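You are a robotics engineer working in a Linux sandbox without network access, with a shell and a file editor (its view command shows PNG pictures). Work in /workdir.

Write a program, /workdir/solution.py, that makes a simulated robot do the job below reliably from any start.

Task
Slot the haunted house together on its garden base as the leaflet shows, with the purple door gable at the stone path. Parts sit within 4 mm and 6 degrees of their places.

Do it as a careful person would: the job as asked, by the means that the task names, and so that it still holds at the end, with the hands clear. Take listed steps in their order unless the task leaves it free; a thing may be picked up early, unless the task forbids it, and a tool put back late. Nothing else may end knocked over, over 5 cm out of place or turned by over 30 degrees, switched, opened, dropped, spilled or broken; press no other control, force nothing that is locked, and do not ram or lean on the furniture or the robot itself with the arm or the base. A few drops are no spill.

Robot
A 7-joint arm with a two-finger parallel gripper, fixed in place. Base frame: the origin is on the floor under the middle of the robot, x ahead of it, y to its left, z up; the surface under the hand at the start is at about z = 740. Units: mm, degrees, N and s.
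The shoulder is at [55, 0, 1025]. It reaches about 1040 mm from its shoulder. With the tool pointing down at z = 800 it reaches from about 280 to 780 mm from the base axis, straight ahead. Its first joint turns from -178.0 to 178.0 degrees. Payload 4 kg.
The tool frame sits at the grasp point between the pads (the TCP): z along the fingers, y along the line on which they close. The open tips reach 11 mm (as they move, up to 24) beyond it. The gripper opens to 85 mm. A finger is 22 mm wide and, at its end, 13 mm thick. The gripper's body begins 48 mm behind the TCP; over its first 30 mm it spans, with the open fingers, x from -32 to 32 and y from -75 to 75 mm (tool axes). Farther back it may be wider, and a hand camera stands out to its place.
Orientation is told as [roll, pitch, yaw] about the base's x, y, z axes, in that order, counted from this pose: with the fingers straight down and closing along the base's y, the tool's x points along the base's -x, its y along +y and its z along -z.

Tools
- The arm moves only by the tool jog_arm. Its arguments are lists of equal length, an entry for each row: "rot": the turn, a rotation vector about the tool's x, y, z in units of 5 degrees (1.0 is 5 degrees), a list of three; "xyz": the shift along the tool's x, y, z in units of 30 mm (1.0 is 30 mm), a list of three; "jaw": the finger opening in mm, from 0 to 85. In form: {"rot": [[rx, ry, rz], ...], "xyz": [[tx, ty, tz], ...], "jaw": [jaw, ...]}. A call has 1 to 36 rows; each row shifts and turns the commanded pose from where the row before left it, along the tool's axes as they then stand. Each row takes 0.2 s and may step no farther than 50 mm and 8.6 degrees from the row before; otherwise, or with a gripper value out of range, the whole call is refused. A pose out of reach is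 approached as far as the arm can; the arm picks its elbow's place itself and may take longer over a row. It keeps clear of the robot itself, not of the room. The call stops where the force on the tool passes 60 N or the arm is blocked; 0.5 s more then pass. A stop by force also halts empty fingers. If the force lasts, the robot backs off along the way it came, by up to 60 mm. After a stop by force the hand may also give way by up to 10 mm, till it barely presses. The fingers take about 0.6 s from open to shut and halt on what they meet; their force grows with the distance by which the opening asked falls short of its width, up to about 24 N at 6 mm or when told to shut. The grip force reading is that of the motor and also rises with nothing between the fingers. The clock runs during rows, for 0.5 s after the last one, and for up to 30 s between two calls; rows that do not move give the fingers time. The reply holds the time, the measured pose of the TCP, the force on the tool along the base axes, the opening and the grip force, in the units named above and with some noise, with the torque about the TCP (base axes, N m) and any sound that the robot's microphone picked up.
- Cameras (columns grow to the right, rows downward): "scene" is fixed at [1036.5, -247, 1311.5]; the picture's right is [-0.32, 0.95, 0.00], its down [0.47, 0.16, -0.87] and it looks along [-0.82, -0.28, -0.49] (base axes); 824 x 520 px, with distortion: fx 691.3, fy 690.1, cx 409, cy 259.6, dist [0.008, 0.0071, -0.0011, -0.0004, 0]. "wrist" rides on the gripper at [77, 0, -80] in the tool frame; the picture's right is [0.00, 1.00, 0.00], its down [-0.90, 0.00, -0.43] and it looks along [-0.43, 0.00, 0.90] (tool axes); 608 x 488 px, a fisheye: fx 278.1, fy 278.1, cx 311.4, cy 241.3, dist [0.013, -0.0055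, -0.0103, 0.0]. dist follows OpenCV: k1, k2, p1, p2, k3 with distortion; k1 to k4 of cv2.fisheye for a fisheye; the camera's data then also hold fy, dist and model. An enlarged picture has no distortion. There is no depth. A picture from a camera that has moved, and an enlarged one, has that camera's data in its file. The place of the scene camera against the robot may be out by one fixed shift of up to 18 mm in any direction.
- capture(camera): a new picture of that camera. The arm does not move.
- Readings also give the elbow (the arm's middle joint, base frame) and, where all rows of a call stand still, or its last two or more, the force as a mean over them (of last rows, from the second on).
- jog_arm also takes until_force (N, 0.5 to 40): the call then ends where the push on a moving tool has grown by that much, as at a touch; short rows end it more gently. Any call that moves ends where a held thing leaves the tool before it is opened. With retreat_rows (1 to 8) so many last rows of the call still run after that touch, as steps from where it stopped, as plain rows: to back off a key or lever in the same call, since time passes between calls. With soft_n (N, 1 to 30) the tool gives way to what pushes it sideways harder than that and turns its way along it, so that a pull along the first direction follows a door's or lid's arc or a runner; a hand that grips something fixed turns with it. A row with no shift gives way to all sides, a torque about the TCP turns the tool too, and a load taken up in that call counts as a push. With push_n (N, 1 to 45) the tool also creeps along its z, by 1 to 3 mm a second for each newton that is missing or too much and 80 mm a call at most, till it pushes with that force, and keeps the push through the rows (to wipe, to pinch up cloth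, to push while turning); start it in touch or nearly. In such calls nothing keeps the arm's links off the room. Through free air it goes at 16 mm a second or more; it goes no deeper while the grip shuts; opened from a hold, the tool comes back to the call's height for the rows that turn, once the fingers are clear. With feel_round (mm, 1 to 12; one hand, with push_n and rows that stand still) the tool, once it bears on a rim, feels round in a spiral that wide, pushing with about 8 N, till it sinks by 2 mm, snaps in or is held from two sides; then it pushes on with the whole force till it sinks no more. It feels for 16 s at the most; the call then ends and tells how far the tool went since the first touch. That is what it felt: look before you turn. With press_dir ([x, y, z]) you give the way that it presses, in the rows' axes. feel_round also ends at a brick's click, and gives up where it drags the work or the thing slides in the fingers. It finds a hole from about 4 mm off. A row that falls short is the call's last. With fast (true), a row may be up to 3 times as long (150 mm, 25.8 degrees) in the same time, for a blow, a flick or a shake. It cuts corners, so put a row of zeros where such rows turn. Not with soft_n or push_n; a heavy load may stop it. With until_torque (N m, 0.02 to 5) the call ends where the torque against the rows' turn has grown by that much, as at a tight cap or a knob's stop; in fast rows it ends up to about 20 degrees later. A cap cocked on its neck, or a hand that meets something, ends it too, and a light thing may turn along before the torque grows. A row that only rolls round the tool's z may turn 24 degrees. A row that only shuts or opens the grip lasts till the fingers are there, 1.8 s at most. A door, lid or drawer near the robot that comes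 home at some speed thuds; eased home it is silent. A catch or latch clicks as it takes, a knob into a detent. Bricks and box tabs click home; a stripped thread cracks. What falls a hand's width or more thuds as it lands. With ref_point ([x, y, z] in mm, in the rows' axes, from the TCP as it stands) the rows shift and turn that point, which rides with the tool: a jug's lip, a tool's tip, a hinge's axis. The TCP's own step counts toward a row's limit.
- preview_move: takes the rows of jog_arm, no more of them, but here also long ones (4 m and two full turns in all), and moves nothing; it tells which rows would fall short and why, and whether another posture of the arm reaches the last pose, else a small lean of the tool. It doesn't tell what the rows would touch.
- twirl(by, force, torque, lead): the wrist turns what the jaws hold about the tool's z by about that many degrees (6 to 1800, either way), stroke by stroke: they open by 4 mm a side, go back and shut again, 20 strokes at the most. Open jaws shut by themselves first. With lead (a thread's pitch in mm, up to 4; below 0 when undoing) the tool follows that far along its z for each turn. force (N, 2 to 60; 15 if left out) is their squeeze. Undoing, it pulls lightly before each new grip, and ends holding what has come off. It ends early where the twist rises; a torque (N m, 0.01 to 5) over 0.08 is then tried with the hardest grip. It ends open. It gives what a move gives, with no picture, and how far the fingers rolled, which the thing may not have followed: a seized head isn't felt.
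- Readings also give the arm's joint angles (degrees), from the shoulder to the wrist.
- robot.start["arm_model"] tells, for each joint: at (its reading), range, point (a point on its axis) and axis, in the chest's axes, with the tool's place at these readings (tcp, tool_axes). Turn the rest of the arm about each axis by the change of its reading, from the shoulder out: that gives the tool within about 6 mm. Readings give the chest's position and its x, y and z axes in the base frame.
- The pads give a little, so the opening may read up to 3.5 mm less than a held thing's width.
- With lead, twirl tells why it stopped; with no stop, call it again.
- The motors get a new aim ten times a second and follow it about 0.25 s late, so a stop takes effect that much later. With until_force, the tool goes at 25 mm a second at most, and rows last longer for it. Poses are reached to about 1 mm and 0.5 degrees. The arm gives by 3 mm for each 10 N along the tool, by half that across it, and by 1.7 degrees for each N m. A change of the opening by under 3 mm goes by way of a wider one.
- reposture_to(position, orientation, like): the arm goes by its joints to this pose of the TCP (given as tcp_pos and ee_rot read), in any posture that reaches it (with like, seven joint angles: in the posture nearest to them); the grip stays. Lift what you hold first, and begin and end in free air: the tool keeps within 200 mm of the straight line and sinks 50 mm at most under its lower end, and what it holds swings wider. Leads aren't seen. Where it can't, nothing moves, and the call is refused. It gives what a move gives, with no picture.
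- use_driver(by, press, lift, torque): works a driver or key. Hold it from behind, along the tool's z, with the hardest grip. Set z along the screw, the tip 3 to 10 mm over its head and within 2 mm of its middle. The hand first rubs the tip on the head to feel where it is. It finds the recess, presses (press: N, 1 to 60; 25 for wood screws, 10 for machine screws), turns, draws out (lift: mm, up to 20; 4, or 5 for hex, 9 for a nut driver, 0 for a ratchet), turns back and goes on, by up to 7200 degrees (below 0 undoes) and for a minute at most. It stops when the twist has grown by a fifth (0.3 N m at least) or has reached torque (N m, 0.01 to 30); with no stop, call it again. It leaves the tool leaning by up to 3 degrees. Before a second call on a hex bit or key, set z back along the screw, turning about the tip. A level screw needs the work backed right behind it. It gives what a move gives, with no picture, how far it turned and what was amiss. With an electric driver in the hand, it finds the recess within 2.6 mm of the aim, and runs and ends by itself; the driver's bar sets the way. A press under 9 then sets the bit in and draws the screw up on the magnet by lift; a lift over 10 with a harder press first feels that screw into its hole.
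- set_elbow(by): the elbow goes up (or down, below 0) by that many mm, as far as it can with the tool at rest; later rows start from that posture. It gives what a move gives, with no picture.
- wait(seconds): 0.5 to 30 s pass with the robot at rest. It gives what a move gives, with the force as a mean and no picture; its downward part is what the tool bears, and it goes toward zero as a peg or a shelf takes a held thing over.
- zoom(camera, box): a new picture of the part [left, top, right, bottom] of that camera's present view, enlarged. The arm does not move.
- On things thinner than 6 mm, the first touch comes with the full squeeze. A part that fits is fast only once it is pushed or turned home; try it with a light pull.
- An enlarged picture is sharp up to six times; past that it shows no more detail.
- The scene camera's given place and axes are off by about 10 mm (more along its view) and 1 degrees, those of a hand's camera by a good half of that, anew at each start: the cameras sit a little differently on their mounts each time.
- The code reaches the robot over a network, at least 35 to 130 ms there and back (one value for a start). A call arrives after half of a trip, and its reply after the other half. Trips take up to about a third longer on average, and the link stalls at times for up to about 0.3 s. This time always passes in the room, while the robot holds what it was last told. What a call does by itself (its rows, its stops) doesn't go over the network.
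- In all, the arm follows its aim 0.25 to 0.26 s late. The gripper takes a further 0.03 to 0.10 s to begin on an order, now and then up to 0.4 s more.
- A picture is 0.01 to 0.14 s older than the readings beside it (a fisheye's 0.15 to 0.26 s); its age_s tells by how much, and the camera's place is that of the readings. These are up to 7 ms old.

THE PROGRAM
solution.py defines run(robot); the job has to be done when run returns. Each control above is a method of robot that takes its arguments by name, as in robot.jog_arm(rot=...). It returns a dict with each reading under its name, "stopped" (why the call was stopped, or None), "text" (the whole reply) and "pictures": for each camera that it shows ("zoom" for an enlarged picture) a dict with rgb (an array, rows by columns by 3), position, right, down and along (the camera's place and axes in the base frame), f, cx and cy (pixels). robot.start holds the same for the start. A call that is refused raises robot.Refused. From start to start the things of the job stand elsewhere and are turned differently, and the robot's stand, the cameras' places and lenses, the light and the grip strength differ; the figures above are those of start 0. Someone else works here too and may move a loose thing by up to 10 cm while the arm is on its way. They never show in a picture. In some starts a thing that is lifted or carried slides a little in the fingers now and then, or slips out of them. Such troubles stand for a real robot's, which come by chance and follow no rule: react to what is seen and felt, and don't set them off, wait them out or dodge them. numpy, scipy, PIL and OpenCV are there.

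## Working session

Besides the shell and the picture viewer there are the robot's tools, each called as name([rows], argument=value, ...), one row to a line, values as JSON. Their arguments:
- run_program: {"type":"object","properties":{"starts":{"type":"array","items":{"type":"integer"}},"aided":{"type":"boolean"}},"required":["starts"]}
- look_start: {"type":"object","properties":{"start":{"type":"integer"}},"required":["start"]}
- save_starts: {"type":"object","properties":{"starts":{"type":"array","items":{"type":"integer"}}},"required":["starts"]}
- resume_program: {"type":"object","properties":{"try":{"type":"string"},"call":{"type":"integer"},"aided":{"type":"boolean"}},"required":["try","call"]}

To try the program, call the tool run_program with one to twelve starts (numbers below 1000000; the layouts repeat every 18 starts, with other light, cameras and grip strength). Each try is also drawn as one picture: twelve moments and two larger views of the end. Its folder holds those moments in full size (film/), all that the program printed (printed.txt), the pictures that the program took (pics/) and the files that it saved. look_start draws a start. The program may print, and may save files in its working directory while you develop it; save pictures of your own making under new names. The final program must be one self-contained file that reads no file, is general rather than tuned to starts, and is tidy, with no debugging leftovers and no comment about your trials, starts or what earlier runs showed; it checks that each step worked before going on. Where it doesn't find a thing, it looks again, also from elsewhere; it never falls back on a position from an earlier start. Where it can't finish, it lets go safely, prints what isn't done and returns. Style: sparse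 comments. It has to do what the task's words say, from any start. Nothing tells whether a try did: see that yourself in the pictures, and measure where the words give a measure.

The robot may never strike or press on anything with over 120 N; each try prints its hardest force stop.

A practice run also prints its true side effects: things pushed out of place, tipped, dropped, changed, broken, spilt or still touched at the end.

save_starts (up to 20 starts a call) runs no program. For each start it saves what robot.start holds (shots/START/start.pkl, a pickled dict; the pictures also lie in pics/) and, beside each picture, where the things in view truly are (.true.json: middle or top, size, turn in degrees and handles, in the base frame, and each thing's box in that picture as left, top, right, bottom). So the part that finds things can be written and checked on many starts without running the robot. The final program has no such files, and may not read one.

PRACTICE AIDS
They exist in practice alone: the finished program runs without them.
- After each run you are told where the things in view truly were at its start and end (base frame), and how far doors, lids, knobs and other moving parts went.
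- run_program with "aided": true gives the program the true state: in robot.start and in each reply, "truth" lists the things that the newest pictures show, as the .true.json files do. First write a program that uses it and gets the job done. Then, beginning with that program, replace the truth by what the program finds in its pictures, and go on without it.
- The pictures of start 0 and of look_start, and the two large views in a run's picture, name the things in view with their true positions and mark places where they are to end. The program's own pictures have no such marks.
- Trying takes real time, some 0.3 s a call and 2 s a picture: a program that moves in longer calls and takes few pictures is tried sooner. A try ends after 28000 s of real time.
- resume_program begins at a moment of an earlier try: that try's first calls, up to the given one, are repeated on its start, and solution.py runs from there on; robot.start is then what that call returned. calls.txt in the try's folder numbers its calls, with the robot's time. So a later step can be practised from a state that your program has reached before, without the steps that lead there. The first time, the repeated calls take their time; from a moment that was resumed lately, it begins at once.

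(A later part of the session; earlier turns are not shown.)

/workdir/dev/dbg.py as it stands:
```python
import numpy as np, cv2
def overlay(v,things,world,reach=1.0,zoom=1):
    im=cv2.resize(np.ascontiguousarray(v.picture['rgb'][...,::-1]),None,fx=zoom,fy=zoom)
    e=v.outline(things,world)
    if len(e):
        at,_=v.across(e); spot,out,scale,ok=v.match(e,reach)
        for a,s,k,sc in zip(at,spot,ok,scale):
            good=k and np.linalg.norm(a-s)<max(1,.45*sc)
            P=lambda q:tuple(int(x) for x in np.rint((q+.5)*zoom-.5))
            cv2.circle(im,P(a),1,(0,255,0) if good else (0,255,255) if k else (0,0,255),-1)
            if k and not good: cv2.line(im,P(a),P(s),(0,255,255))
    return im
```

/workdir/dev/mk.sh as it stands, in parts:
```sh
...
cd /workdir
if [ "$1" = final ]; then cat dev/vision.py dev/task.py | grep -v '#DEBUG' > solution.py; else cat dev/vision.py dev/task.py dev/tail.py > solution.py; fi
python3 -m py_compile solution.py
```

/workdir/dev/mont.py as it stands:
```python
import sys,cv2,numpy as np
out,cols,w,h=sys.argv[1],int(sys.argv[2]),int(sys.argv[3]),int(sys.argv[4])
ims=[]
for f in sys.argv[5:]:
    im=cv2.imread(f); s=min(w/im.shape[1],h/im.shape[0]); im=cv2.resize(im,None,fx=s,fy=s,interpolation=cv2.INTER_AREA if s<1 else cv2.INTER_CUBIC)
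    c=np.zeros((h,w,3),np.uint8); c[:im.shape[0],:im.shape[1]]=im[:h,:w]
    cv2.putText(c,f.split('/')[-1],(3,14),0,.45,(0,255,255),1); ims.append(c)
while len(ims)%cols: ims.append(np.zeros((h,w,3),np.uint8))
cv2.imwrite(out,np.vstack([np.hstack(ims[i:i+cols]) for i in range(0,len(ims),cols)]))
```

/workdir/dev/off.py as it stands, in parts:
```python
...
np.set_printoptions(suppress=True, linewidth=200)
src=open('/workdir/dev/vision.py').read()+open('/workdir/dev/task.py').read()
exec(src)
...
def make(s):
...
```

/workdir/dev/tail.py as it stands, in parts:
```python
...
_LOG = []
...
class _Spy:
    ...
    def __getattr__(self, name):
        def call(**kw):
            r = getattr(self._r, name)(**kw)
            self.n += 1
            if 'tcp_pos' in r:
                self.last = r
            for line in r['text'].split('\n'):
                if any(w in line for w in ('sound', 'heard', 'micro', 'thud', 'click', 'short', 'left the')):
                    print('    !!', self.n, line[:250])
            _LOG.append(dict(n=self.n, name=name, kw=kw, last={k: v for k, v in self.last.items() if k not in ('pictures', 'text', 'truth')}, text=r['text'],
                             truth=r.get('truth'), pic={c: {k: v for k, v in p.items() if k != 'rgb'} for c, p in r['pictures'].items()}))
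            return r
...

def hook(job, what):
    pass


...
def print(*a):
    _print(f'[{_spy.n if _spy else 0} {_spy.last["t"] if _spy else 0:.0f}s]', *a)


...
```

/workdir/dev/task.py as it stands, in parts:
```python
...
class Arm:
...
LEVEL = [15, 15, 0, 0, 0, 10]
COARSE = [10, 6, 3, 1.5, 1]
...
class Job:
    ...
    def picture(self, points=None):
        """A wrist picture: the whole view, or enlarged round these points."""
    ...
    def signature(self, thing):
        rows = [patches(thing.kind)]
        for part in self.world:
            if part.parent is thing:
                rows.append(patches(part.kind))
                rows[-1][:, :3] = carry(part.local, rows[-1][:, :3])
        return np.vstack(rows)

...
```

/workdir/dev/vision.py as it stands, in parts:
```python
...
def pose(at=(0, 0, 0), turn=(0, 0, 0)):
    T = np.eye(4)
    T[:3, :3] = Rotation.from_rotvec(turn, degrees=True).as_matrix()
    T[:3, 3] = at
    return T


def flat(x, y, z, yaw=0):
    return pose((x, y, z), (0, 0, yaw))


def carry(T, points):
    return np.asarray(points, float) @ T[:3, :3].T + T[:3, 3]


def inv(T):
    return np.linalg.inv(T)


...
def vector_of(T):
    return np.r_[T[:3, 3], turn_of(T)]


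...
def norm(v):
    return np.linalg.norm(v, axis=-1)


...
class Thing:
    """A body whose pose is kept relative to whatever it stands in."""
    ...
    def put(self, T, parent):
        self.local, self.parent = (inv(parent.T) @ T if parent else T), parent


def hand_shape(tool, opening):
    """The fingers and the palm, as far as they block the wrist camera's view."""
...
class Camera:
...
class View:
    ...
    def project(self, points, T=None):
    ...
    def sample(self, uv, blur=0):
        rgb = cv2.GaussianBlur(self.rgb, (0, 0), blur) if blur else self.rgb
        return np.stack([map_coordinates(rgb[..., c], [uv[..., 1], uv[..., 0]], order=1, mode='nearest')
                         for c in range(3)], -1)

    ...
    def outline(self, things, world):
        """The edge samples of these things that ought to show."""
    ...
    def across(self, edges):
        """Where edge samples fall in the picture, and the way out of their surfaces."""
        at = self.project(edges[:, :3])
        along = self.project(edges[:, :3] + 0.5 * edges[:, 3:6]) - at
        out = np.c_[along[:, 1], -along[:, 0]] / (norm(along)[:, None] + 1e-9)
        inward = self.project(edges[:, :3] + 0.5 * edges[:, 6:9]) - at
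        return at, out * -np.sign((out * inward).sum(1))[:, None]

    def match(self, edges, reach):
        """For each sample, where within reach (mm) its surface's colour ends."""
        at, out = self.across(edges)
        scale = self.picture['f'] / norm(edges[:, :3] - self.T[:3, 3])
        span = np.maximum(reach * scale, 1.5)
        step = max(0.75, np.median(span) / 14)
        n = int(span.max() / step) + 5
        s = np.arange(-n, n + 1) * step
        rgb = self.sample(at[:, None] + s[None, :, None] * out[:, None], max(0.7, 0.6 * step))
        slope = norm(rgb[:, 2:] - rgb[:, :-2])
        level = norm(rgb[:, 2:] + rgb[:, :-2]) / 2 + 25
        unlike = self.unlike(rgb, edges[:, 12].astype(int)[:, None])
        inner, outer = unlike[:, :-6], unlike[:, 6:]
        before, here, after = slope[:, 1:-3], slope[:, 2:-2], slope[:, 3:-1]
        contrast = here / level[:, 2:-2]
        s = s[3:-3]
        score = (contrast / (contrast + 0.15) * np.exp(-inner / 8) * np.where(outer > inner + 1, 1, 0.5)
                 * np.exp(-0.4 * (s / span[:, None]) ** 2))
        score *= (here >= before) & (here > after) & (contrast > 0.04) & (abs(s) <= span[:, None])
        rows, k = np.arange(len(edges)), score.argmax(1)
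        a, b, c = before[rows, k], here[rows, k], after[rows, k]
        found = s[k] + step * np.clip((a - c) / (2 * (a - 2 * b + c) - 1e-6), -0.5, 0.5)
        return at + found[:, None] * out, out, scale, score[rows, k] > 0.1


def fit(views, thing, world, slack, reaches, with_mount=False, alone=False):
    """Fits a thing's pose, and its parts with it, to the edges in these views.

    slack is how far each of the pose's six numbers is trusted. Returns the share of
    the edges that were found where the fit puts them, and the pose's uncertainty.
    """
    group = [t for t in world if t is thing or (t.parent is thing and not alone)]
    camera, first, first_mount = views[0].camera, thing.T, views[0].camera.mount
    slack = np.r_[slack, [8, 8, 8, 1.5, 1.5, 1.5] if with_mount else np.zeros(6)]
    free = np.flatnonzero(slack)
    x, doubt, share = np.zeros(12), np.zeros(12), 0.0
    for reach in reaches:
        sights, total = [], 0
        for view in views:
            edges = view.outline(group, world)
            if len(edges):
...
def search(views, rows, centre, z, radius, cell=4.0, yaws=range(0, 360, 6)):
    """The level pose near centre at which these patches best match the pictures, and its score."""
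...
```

run_program(starts=[16], aided=true)

```text
start 16: the program ran to its end; ended at 68 s after 39 calls; force stops 0; side effects: none; picture: runs/010_start16/film.png
truly, at the start (base frame, mm): garden base middle [266.0, -669.0, 748.0], turned -170.0 degrees; door gable middle [459.0, -625.0, 811.0], turned 159.0 degrees; window gable middle [52.0, -687.0, 811.0], turned 180.0 degrees; bare tree middle [52.0, -612.0, 796.0], turned 180.0 degrees; ghost middle [512.0, -484.0, 778.0], turned 159.0 degrees; house side middle [485.0, -555.0, 779.0], turned 159.0 degrees; house side middle [52.0, -537.0, 779.0], turned 180.0 degrees; house roof middle [296.0, -475.0, 789.0], turned -164.0 degrees; slotted block middle [52.0, -612.0, 748.0], turned 180.0 degrees; slotted block middle [485.0, -555.0, 748.0], turned 159.0 degrees
truly, at the end (base frame, mm): garden base middle [255.0, -637.0, 748.0], turned -170.0 degrees; door gable middle [445.0, -610.0, 811.0], turned 157.0 degrees; window gable middle [52.0, -687.0, 811.0], turned 180.0 degrees; bare tree middle [52.0, -612.0, 796.0], turned 180.0 degrees; ghost middle [503.0, -471.0, 778.0], turned 157.0 degrees; house side middle [474.0, -540.0, 779.0], turned 157.0 degrees; house side middle [52.0, -537.0, 779.0], turned 180.0 degrees; house roof middle [296.0, -475.0, 789.0], turned -164.0 degrees; slotted block middle [474.0, -540.0, 748.0], turned 157.0 degrees; tea light middle [685.0, -450.0, 759.0], turned 0.0 degrees; ball of twine middle [565.0, -753.0, 776.0], turned -177.0 degrees; pumpkin stalk middle [705.0, -650.0, 756.0], turned 0.0 degrees; leaf collar middle [748.0, -559.0, 744.0], turned 20.0 degrees; tea light middle [755.0, -450.0, 759.0], turned 0.0 degrees;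 leaflet middle [377.0, -914.0, 873.0], turned 179.0 degrees
1.06  -0.03  -0.13   0.36] [ 0.72  0.2  -0.25] [0.06 0.02 0.03]
[12 16s] find rack 0.45 0.69 [  53.1 -611.9  755.9   -0.    -0.  -179.9]
[12 16s] find rack 0.39 0.70 [ 487.1 -554.4  755.9    0.     0.   159.2]
[12 16s] find roof 0.62 0.79 [ 298.  -474.9  739.9   -0.    -0.  -163.4]
[12 16s] stretch 654.5966406137591
[15 27s]   relocate base 0.95 [0.05 0.04 0.   0.   0.   0.04] [0.12 0.14 0.   0.   0.   0.06]
[17 31s] True 0.5921019113927741
[18 35s] None
[18 35s] t: 35.2
tcp_pos: [262.9, -659.3, 781.5]
ee_rot: [0.1, 10.6, 107.2]
contact_force: [1.7, -2.4, 5.8]
ft_torque: [-0.02, -0.02, -0.01]
opening: 0.0
gripper_force: 22.2
joint angles: [-82.0, 61.0, -21.4, 60.4, 24.0, 51.8, -13.4]
elbow: [105.2, -363.5, 1229.4]
joints allow a turn about the tool's z of: [200.0, -210.0]
chest position: [0.1, 0.2, 1024.6]
chest axes: [[1.0, 0.0, 0.0], [0.0, 1.0, -0.0001], [0.0, 0.0001, 1.0]]
[21 38s] find base 0.78 0.96 [ 262.9 -653.3  755.9   -0.    -0.  -170.2]
[21 38s] moved [  1.2 -15.9   0.    0.    0.    0.1]
[21 38s] stretch 639.4261095356611
[24 41s]   relocate base 0.96 [0.05 0.04 0.   0.   0.   0.04] [ 0.51  0.07  0.    0.    0.   -0.02]
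[26 45s] True 1.8712026506275379
[27 49s] None
[27 49s] t: 49.1
tcp_pos: [259.0, -644.6, 776.1]
ee_rot: [-0.2, 10.4, 107.3]
contact_force: [1.4, -2.6, 11.3]
ft_torque: [0.05, 0.15, 0.0]
opening: 60.5
gripper_force: 2.7
joint angles: [-82.3, 59.6, -20.7, 64.7, 23.5, 49.0, -13.8]
elbow: [101.3, -360.1, 1237.8]
joints allow a turn about the tool's z of: [200.0, -210.0]
chest position: [-0.0, 0.3, 1024.6]
chest axes: [[1.0, 0.0, 0.0001], [0.0, 1.0, -0.0002], [-0.0001, 0.0002, 1.0]]
[30 52s] find base 0.78 0.92 [ 256.4 -636.6  755.9   -0.    -0.  -170.2]
[30 52s] moved [  3.1 -17.7   0.    0.    0.    0. ]
[30 52s] stretch 684.411643729207
[33 58s]   relocate rack 0.82 [0.04 0.03 0.   0.   0.   0.03] [ 0.69  0.34  0.    0.    0.   -0.02]
[35 62s] True -1.1877042633019528
[36 65s] None
[36 65s] t: 65.3
tcp_pos: [485.8, -503.9, 779.8]
ee_rot: [-0.4, -0.1, 158.8]
contact_force: [1.3, -2.1, 6.7]
ft_torque: [-0.07, -0.08, 0.04]
opening: 0.3
gripper_force: 22.5
joint angles: [-60.2, 66.1, -29.3, 50.5, 28.2, 69.3, 15.4]
elbow: [242.9, -335.6, 1198.6]
joints allow a turn about the tool's z of: [220.0, -170.0]
chest position: [-0.0, 0.2, 1024.6]
chest axes: [[1.0, 0.0, 0.0001], [0.0, 1.0, -0.0001], [-0.0001, 0.0001, 1.0]]
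[39 68s] find rack 0.50 0.23 [ 476.  -536.9  755.9    0.     0.   159. ]
[39 68s] moved [0. 0. 0. 0. 0. 0.]
real 92 cpu 8
```

```bash
cd /workdir && ls runs/010_start16/pics | tail -8; head -c 600 runs/010_start16/printed.txt; python3 dev/mont.py /tmp/m.png 2 608 488 $(ls runs/010_start16/pics/*.png | tail -2)
```

```text
029_zoom.json
029_zoom.png
037_wrist.json
037_wrist.png
041_zoom.json
041_zoom.png
048_wrist.json
048_wrist.png
[12 16s] calib 0.92 [0.22 0.05 0.19 0.   0.   0.14] [ 266.83 -668.61  755.94   -0.     -0.   -170.35] [ -1.86  -0.33 -11.06  -0.03  -0.13   0.36] [ 0.72  0.2  -0.25] [0.06 0.02 0.03]
[12 16s] find rack 0.45 0.69 [  53.1 -611.9  755.9   -0.    -0.  -179.9]
[12 16s] find rack 0.39 0.70 [ 487.1 -554.4  755.9    0.     0.   159.2]
[12 16s] find roof 0.62 0.79 [ 298.  -474.9  739.9   -0.    -0.  -163.4]
[12 16s] stretch 654.5966406137591
[15 27s]   relocate base 0.95 [0.05 0.04 0.   0.   0.   0.04] [0.12 0.14 0.   0.   0.   0.06]
[17 31s] True 0.5921019113927741
[18 35s] None
[18 35s] t: 35.2
tcp_p
```

View /tmp/m.png

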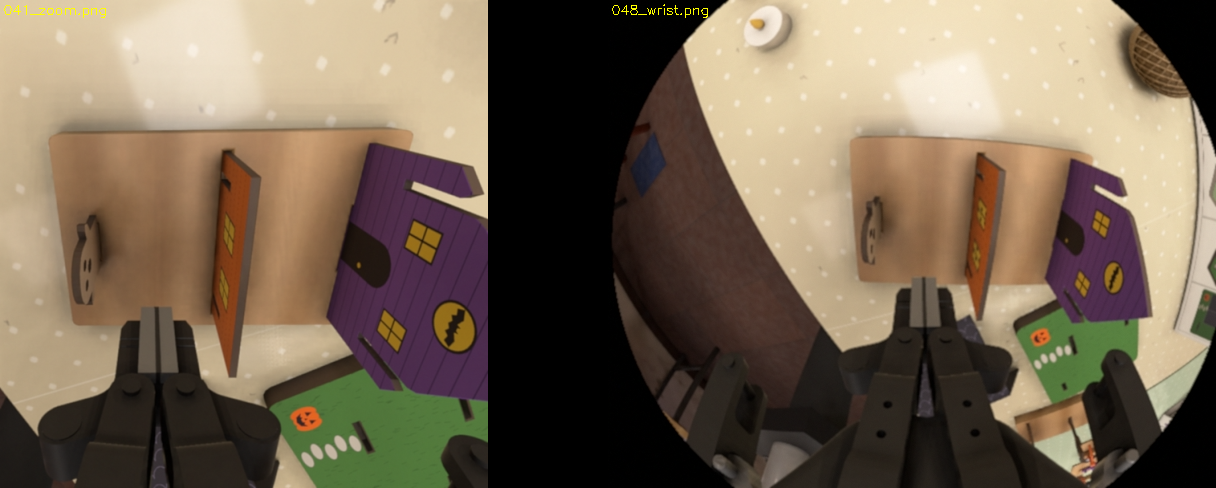

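```bash
cd /workdir && python3 - <<'E'
s=open('dev/tail.py').read()
s=s.replace("""            _LOG.append(dict(n=self.n,""","""            _LOG.append(dict(state=_state() if r['pictures'] else None, n=self.n,""")
s=s.replace("def hook(job, what):","""_JOB = []
_init = Job.__init__


def _new_init(self, robot):
    _JOB.append(self)
    _init(self, robot)


Job.__init__ = _new_init


def _state():
    j = _JOB[-1]
    return dict(mount=j.wrist.mount, cast=j.wrist.cast, smount=j.scene.mount, scast=j.scene.cast, T=j.arm.T, opening=j.arm.now['opening'],
                world=[(t.kind, t.local, j.world.index(t.parent) if t.parent in j.world else 'arm' if t.parent else None) for t in j.world])


def hook(job, what):""")
open('dev/tail.py','w').write(s)
E
head -50 runs/010_start16/calls.txt | cut -c1-150; cat runs/010_start16/pics/048_wrist.json
```

```text
1 2.7 s jog_arm
2 3.5 s jog_arm
3 3.5 s capture
4 3.8 s zoom
5 8.8 s jog_arm
6 9.6 s jog_arm
7 9.7 s capture
8 9.8 s zoom
9 14.8 s jog_arm
10 15.6 s jog_arm
11 15.7 s capture
12 15.8 s zoom
13 26.4 s jog_arm
14 27.1 s jog_arm
15 27.2 s zoom
16 29.2 s jog_arm
17 31.4 s jog_arm
18 35.2 s jog_arm
19 37.0 s jog_arm
20 37.8 s jog_arm
21 37.9 s capture
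22 40.5 s jog_arm
23 41.3 s jog_arm
24 41.4 s zoom
25 43.3 s jog_arm
26 44.8 s jog_arm
27 49.1 s jog_arm
28 50.9 s jog_arm
29 51.7 s jog_arm
30 51.8 s capture
31 57.1 s jog_arm
32 57.9 s jog_arm
33 58.0 s zoom
34 60.0 s jog_arm
35 61.5 s jog_arm
36 65.3 s jog_arm
37 67.1 s jog_arm
38 67.9 s jog_arm
39 68.0 s capture
{"position": [556.7, -530.8, 945.6], "right": [-0.3613, -0.9323, -0.0124], "down": [-0.8415, 0.3203, 0.4351], "along": [-0.4017, 0.1676, -0.9003], "f": 278.1, "cx": 311.4, "cy": 241.3, "fy": 278.1, "dist": [0.013, -0.0055, -0.0103, 0.0], "model": "fisheye", "age_s": 0.204}
```

```bash
cd /workdir && cat >> dev/off.py <<'E'

def logof(run):
    d=glob.glob(f'/workdir/runs/{run:03d}_*')[0] if isinstance(run,int) else run
    L=pickle.load(open(d+'/log.pkl','rb'))
    files=sorted(f for f in glob.glob(d+'/pics/*.png') if not f.split('/')[-1].startswith('000'))
    pics=[e for e in L if e['pic']]
    assert len(files)>=len(pics),(len(files),len(pics))
    for e,f in zip(pics,files[len(files)-len(pics):]): e['file']=f
    return {e['n']:e for e in L}
def restore(e):
    st=e['state']; cam=Camera(); wrist=e['kw']['camera']=='wrist'
    cam.mount,cam.cast=(st['mount'],st['cast']) if wrist else (st['smount'],st['scast'])
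    hand=types.SimpleNamespace(T=st['T'],parent=None)
    world=[Thing(k,l) for k,l,_ in st['world']]
    for t,(_,_,p) in zip(world,st['world']): t.parent=hand if p=='arm' else world[p] if p is not None else None
    pic=dict(list(e['pic'].values())[0]); pic['rgb']=cv2.imread(e['file'])[...,::-1].copy()
    return View(pic,cam,hand_shape(st['T'],st['opening'])),world
from dbg import overlay
E
cat > dev/t5.py <<'E'
from off import *
L=logof(10); e=L[39]
a=Arm.__new__(Arm); a.now=e['last']; a.offset=np.array([.72,.2,-.25])
job,tr=make(16)
for t in job.world[:1]: t.local=flat(256.4,-636.6,755.9,-170.2)
rack=job.world[5]
e['state']=dict(mount=pose([-1.86,-.33,-11.06],[-.03,-.13,.36]),cast=np.array([.06,.02,.03],np.float32),T=a.T,opening=0,world=[])
v,_=restore(e)
T,score=search([v],job.signature(rack),(487,-554),755.9,100); print(vector_of(T),score)
rack.local=T; ims=[overlay(v,[rack]+job.world[6:9],job.world,10,2)]
for r in COARSE:
    print(r,fit([v],rack,job.world,LEVEL,[r])[0],vector_of(rack.T).round(1))
rack.local=flat(475.5,-540,755.9,157)
print(fit([v],rack,job.world,LEVEL,[3,2,1])[0],vector_of(rack.T).round(1))
ims.append(overlay(v,[rack]+job.world[6:9],job.world,1,2))
cv2.imwrite('/tmp/m.png',np.hstack([i[200:760,400:1150] for i in ims]))
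E
cd dev && python3 t5.py
```

```text
[ 479.  -530.   755.9    0.     0.   162. ] 0.5021478198823475
10 0.13736263736263737 [ 478.3 -532.5  755.9    0.     0.   161.3]
6 0.16256830601092895 [ 477.  -535.2  755.9    0.     0.   159.9]
3 0.22566995768688294 [ 477.  -536.5  755.9    0.     0.   159. ]
1.5 0.22301136363636365 [ 477.3 -536.5  755.9    0.     0.   159. ]
1 0.2361308677098151 [ 477.5 -536.6  755.9    0.     0.   158.9]
0.7496251874062968 [ 475.3 -540.1  755.9    0.     0.   157.3]
```

View /tmp/m.png

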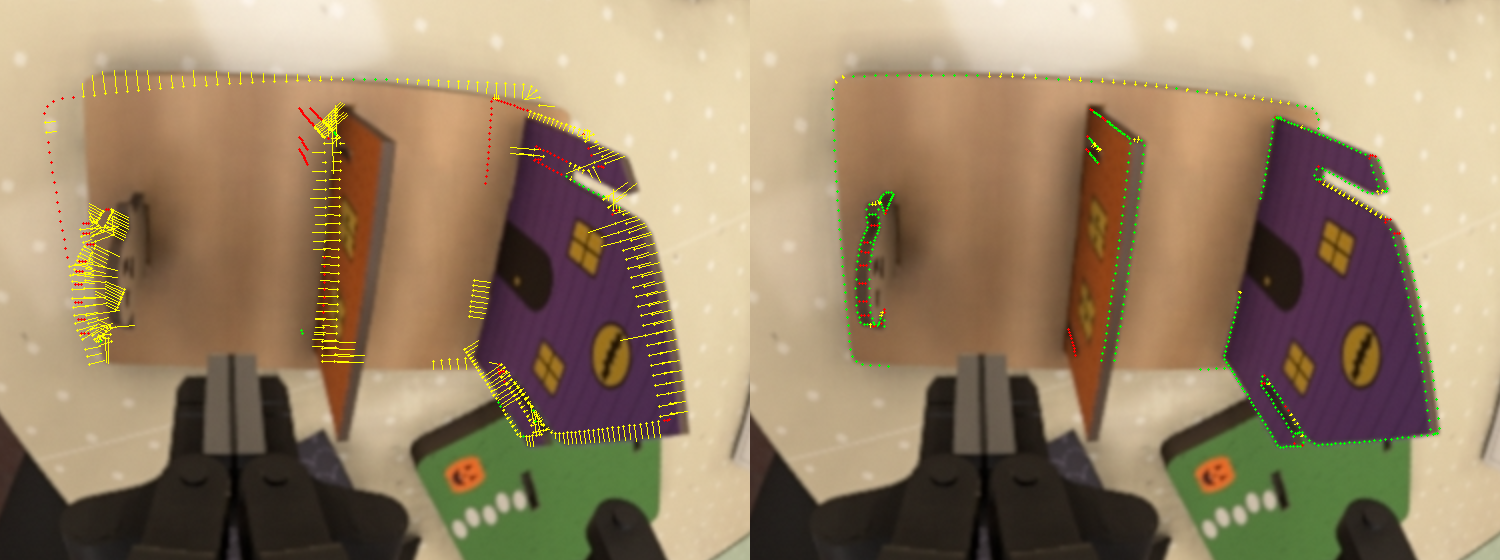

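```bash
cd /workdir && python3 - <<'E'
s=open('dev/vision.py').read()
old=s[s.index("    def match(self, edges, reach):"):s.index("def fit(views")]
new='''    def profile(self, edges, at, out, span, step):
        """Along each sample's normal: the offsets (pixels) of steps out of its colour, and their worth."""
        n = int(span / step) + 5
        s = np.arange(-n, n + 1) * step
        rgb = self.sample(at[:, None] + s[None, :, None] * out[:, None], max(0.7, 0.6 * step))
        slope = norm(rgb[:, 2:] - rgb[:, :-2])
        level = norm(rgb[:, 2:] + rgb[:, :-2]) / 2 + 25
        unlike = self.unlike(rgb, edges[:, 12].astype(int)[:, None])
        inner, outer = unlike[:, :-6], unlike[:, 6:]
        a, b, c = slope[:, 1:-3], slope[:, 2:-2], slope[:, 3:-1]
        contrast = b / level[:, 2:-2]
        worth = contrast / (contrast + 0.15) * np.exp(-inner / 8) * np.where(outer > inner + 1, 1, 0.5)
        worth *= (b >= a) & (b > c) & (contrast > 0.04)
        return s[3:-3] + step * np.clip((a - c) / np.minimum(2 * (a - 2 * b + c), -1e-6), -0.5, 0.5), worth

    def scale(self, edges):
        return self.picture['f'] / norm(edges[:, :3] - self.T[:3, 3])

    def match(self, edges, reach):
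        """For each sample, where within reach (mm) its surface's colour ends."""
        (at, out), scale = self.across(edges), self.scale(edges)
        span = np.maximum(reach * scale, 1.5)[:, None]
        s, worth = self.profile(edges, at, out, span.max(), max(0.75, np.median(span) / 14))
        worth *= np.exp(-0.4 * (s / span) ** 2) * (abs(s) <= span + 0.4)
        best = np.arange(len(edges)), worth.argmax(1)
        return at + s[best][:, None] * out, out, scale, worth[best] > 0.1


def family(thing, world):
    return [t for t in world if thing in (t, t.parent)]


def vote(views, thing, world, spread, pivot=(0, 0, 0)):
    """Moves a thing to the pose that its edges support best; spread bounds three of the pose's six numbers."""
    hinge = thing.T @ pose(pivot)
    free = np.flatnonzero(spread)
    line = np.linspace(-1, 1, 21)
    grid = np.stack(np.meshgrid(line, line, line), -1).reshape(-1, 3)
    support = -0.01 * norm(grid)
    for view in views:
        edges = view.outline(family(thing, world), world)
        if len(edges) < 12:
            continue
        at, out = view.across(edges)
        points = carry(inv(hinge), edges[:, :3])
        nudges = [0.05 * spread[k] * np.eye(6)[k] for k in free]
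        rates = np.array([((view.project(carry(hinge @ pose(d[:3], d[3:]), points)) - at) * out).sum(1) * 20 for d in nudges])
        step = max(0.75, 0.3 * np.median(view.scale(edges)))
        _, worth = view.profile(edges, at, out, min(abs(rates).sum(0).max(), 150), step)
        width = np.maximum(0.04 * norm(rates.T) / step, 1)[:, None]
        worth = np.max([np.roll(worth, k, 1) * np.exp(-0.5 * (k / width) ** 2) for k in range(-6, 7)], 0)
        for row, rate in zip(worth, rates.T):
            support += np.interp(grid @ rate / step, np.arange(len(row)) - len(row) // 2, row, 0, 0)
    x = np.zeros(6)
    x[free] = grid[support.argmax()] * np.take(spread, free)
    thing.put(hinge @ pose(x[:3], x[3:]) @ inv(pose(pivot)), thing.parent)


'''
s=s.replace(old,new)
s=s.replace("""    group = [t for t in world if t is thing or (t.parent is thing and not alone)]
""","""    group = family(thing, world)
""").replace("with_mount=False, alone=False","with_mount=False")
open('dev/vision.py','w').write(s)
E
cat >> dev/t5.py <<'E'
import time
rng=np.random.default_rng(0)
for k in range(12):
    d=rng.uniform(-1,1,3)*(12,12,7)
    rack.local=flat(475.3+d[0],-540.1+d[1],755.9,157.3+d[2]); t=time.time()
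    vote([v],rack,job.world,[14,14,0,0,0,8]); a=vector_of(rack.T).round(1); t=time.time()-t
    print(d.round(1),a,fit([v],rack,job.world,LEVEL,[2.5,1.5,1])[0],vector_of(rack.T).round(1),round(t,2))
E
cd dev && python3 t5.py
```

```text
[ 479.  -530.   755.9    0.     0.   162. ] 0.5021478198823475
10 0.1346153846153846 [ 478.3 -532.6  755.9    0.     0.   161.2]
6 0.15868673050615595 [ 477.1 -535.3  755.9    0.     0.   159.8]
3 0.22644163150492264 [ 477.3 -536.8  755.9    0.     0.   158.7]
1.5 0.25358166189111747 [ 477.6 -537.   755.9    0.     0.   158.6]
1 0.25755395683453236 [ 477.7 -537.   755.9    0.     0.   158.5]
0.7511244377811095 [ 475.3 -540.1  755.9    0.     0.   157.3]
[ 3.3 -5.5 -6.4] [ 477.  -539.9  755.9    0.     0.   156.5] 0.7147147147147147 [ 475.6 -540.3  755.9    0.     0.   157. ] 0.31
[-11.6   7.5   5.8] [ 476.3 -539.3  755.9    0.     0.   157.5] 0.7496251874062968 [ 475.3 -540.1  755.9    0.     0.   157.3] 0.3
[2.6 5.5 0.6] [ 475.8 -539.8  755.9    0.     0.   157.1] 0.7511244377811095 [ 475.3 -540.1  755.9    0.     0.   157.3] 0.31
[10.4  7.6 -7. ] [ 475.3 -539.5  755.9    0.     0.   157.5] 0.7496251874062968 [ 475.3 -540.1  755.9    0.     0.   157.3] 0.29
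[  8.6 -11.2   3.2] [ 475.7 -541.   755.9    0.     0.   156.5] 0.7492492492492493 [ 475.4 -540.2  755.9    0.     0.   157.2] 0.31
[-7.8  8.7  0.6] [ 475.8 -540.8  755.9    0.     0.   157.1] 0.7507507507507507 [ 475.3 -540.1  755.9    0.     0.   157.3] 0.29
[-4.8 -1.9 -6.6] [ 477.4 -541.   755.9    0.     0.   156.3] 0.7387387387387387 [ 475.9 -540.4  755.9    0.     0.   156.9] 0.28
[-9.   4.1  2.1] [ 476.8 -540.   755.9    0.     0.   157. ] 0.7297297297297297 [ 475.5 -540.2  755.9    0.     0.   157.1] 0.29
[ 2.8 -2.8  7. ] [ 475.8 -540.8  755.9    0.     0.   157.1] 0.7507507507507507 [ 475.3 -540.1  755.9    0.     0.   157.3] 0.33
[11.5  4.5  2.1] [ 476.  -540.6  755.9    0.     0.   157. ] 0.7477477477477478 [ 475.3 -540.1  755.9    0.     0.   157.2] 0.32
[ 4.5 -2.7 -5.1] [ 474.9 -540.2  755.9    0.     0.   157. ] 0.7526236881559221 [ 475.2 -540.1  755.9    0.     0.   157.3] 0.3
[ 5.3  0.6 -2.7] [ 475.6 -540.2  755.9    0.     0.   157. ] 0.7496251874062968 [ 475.3 -540.1  755.9    0.     0.   157.3] 0.3
```

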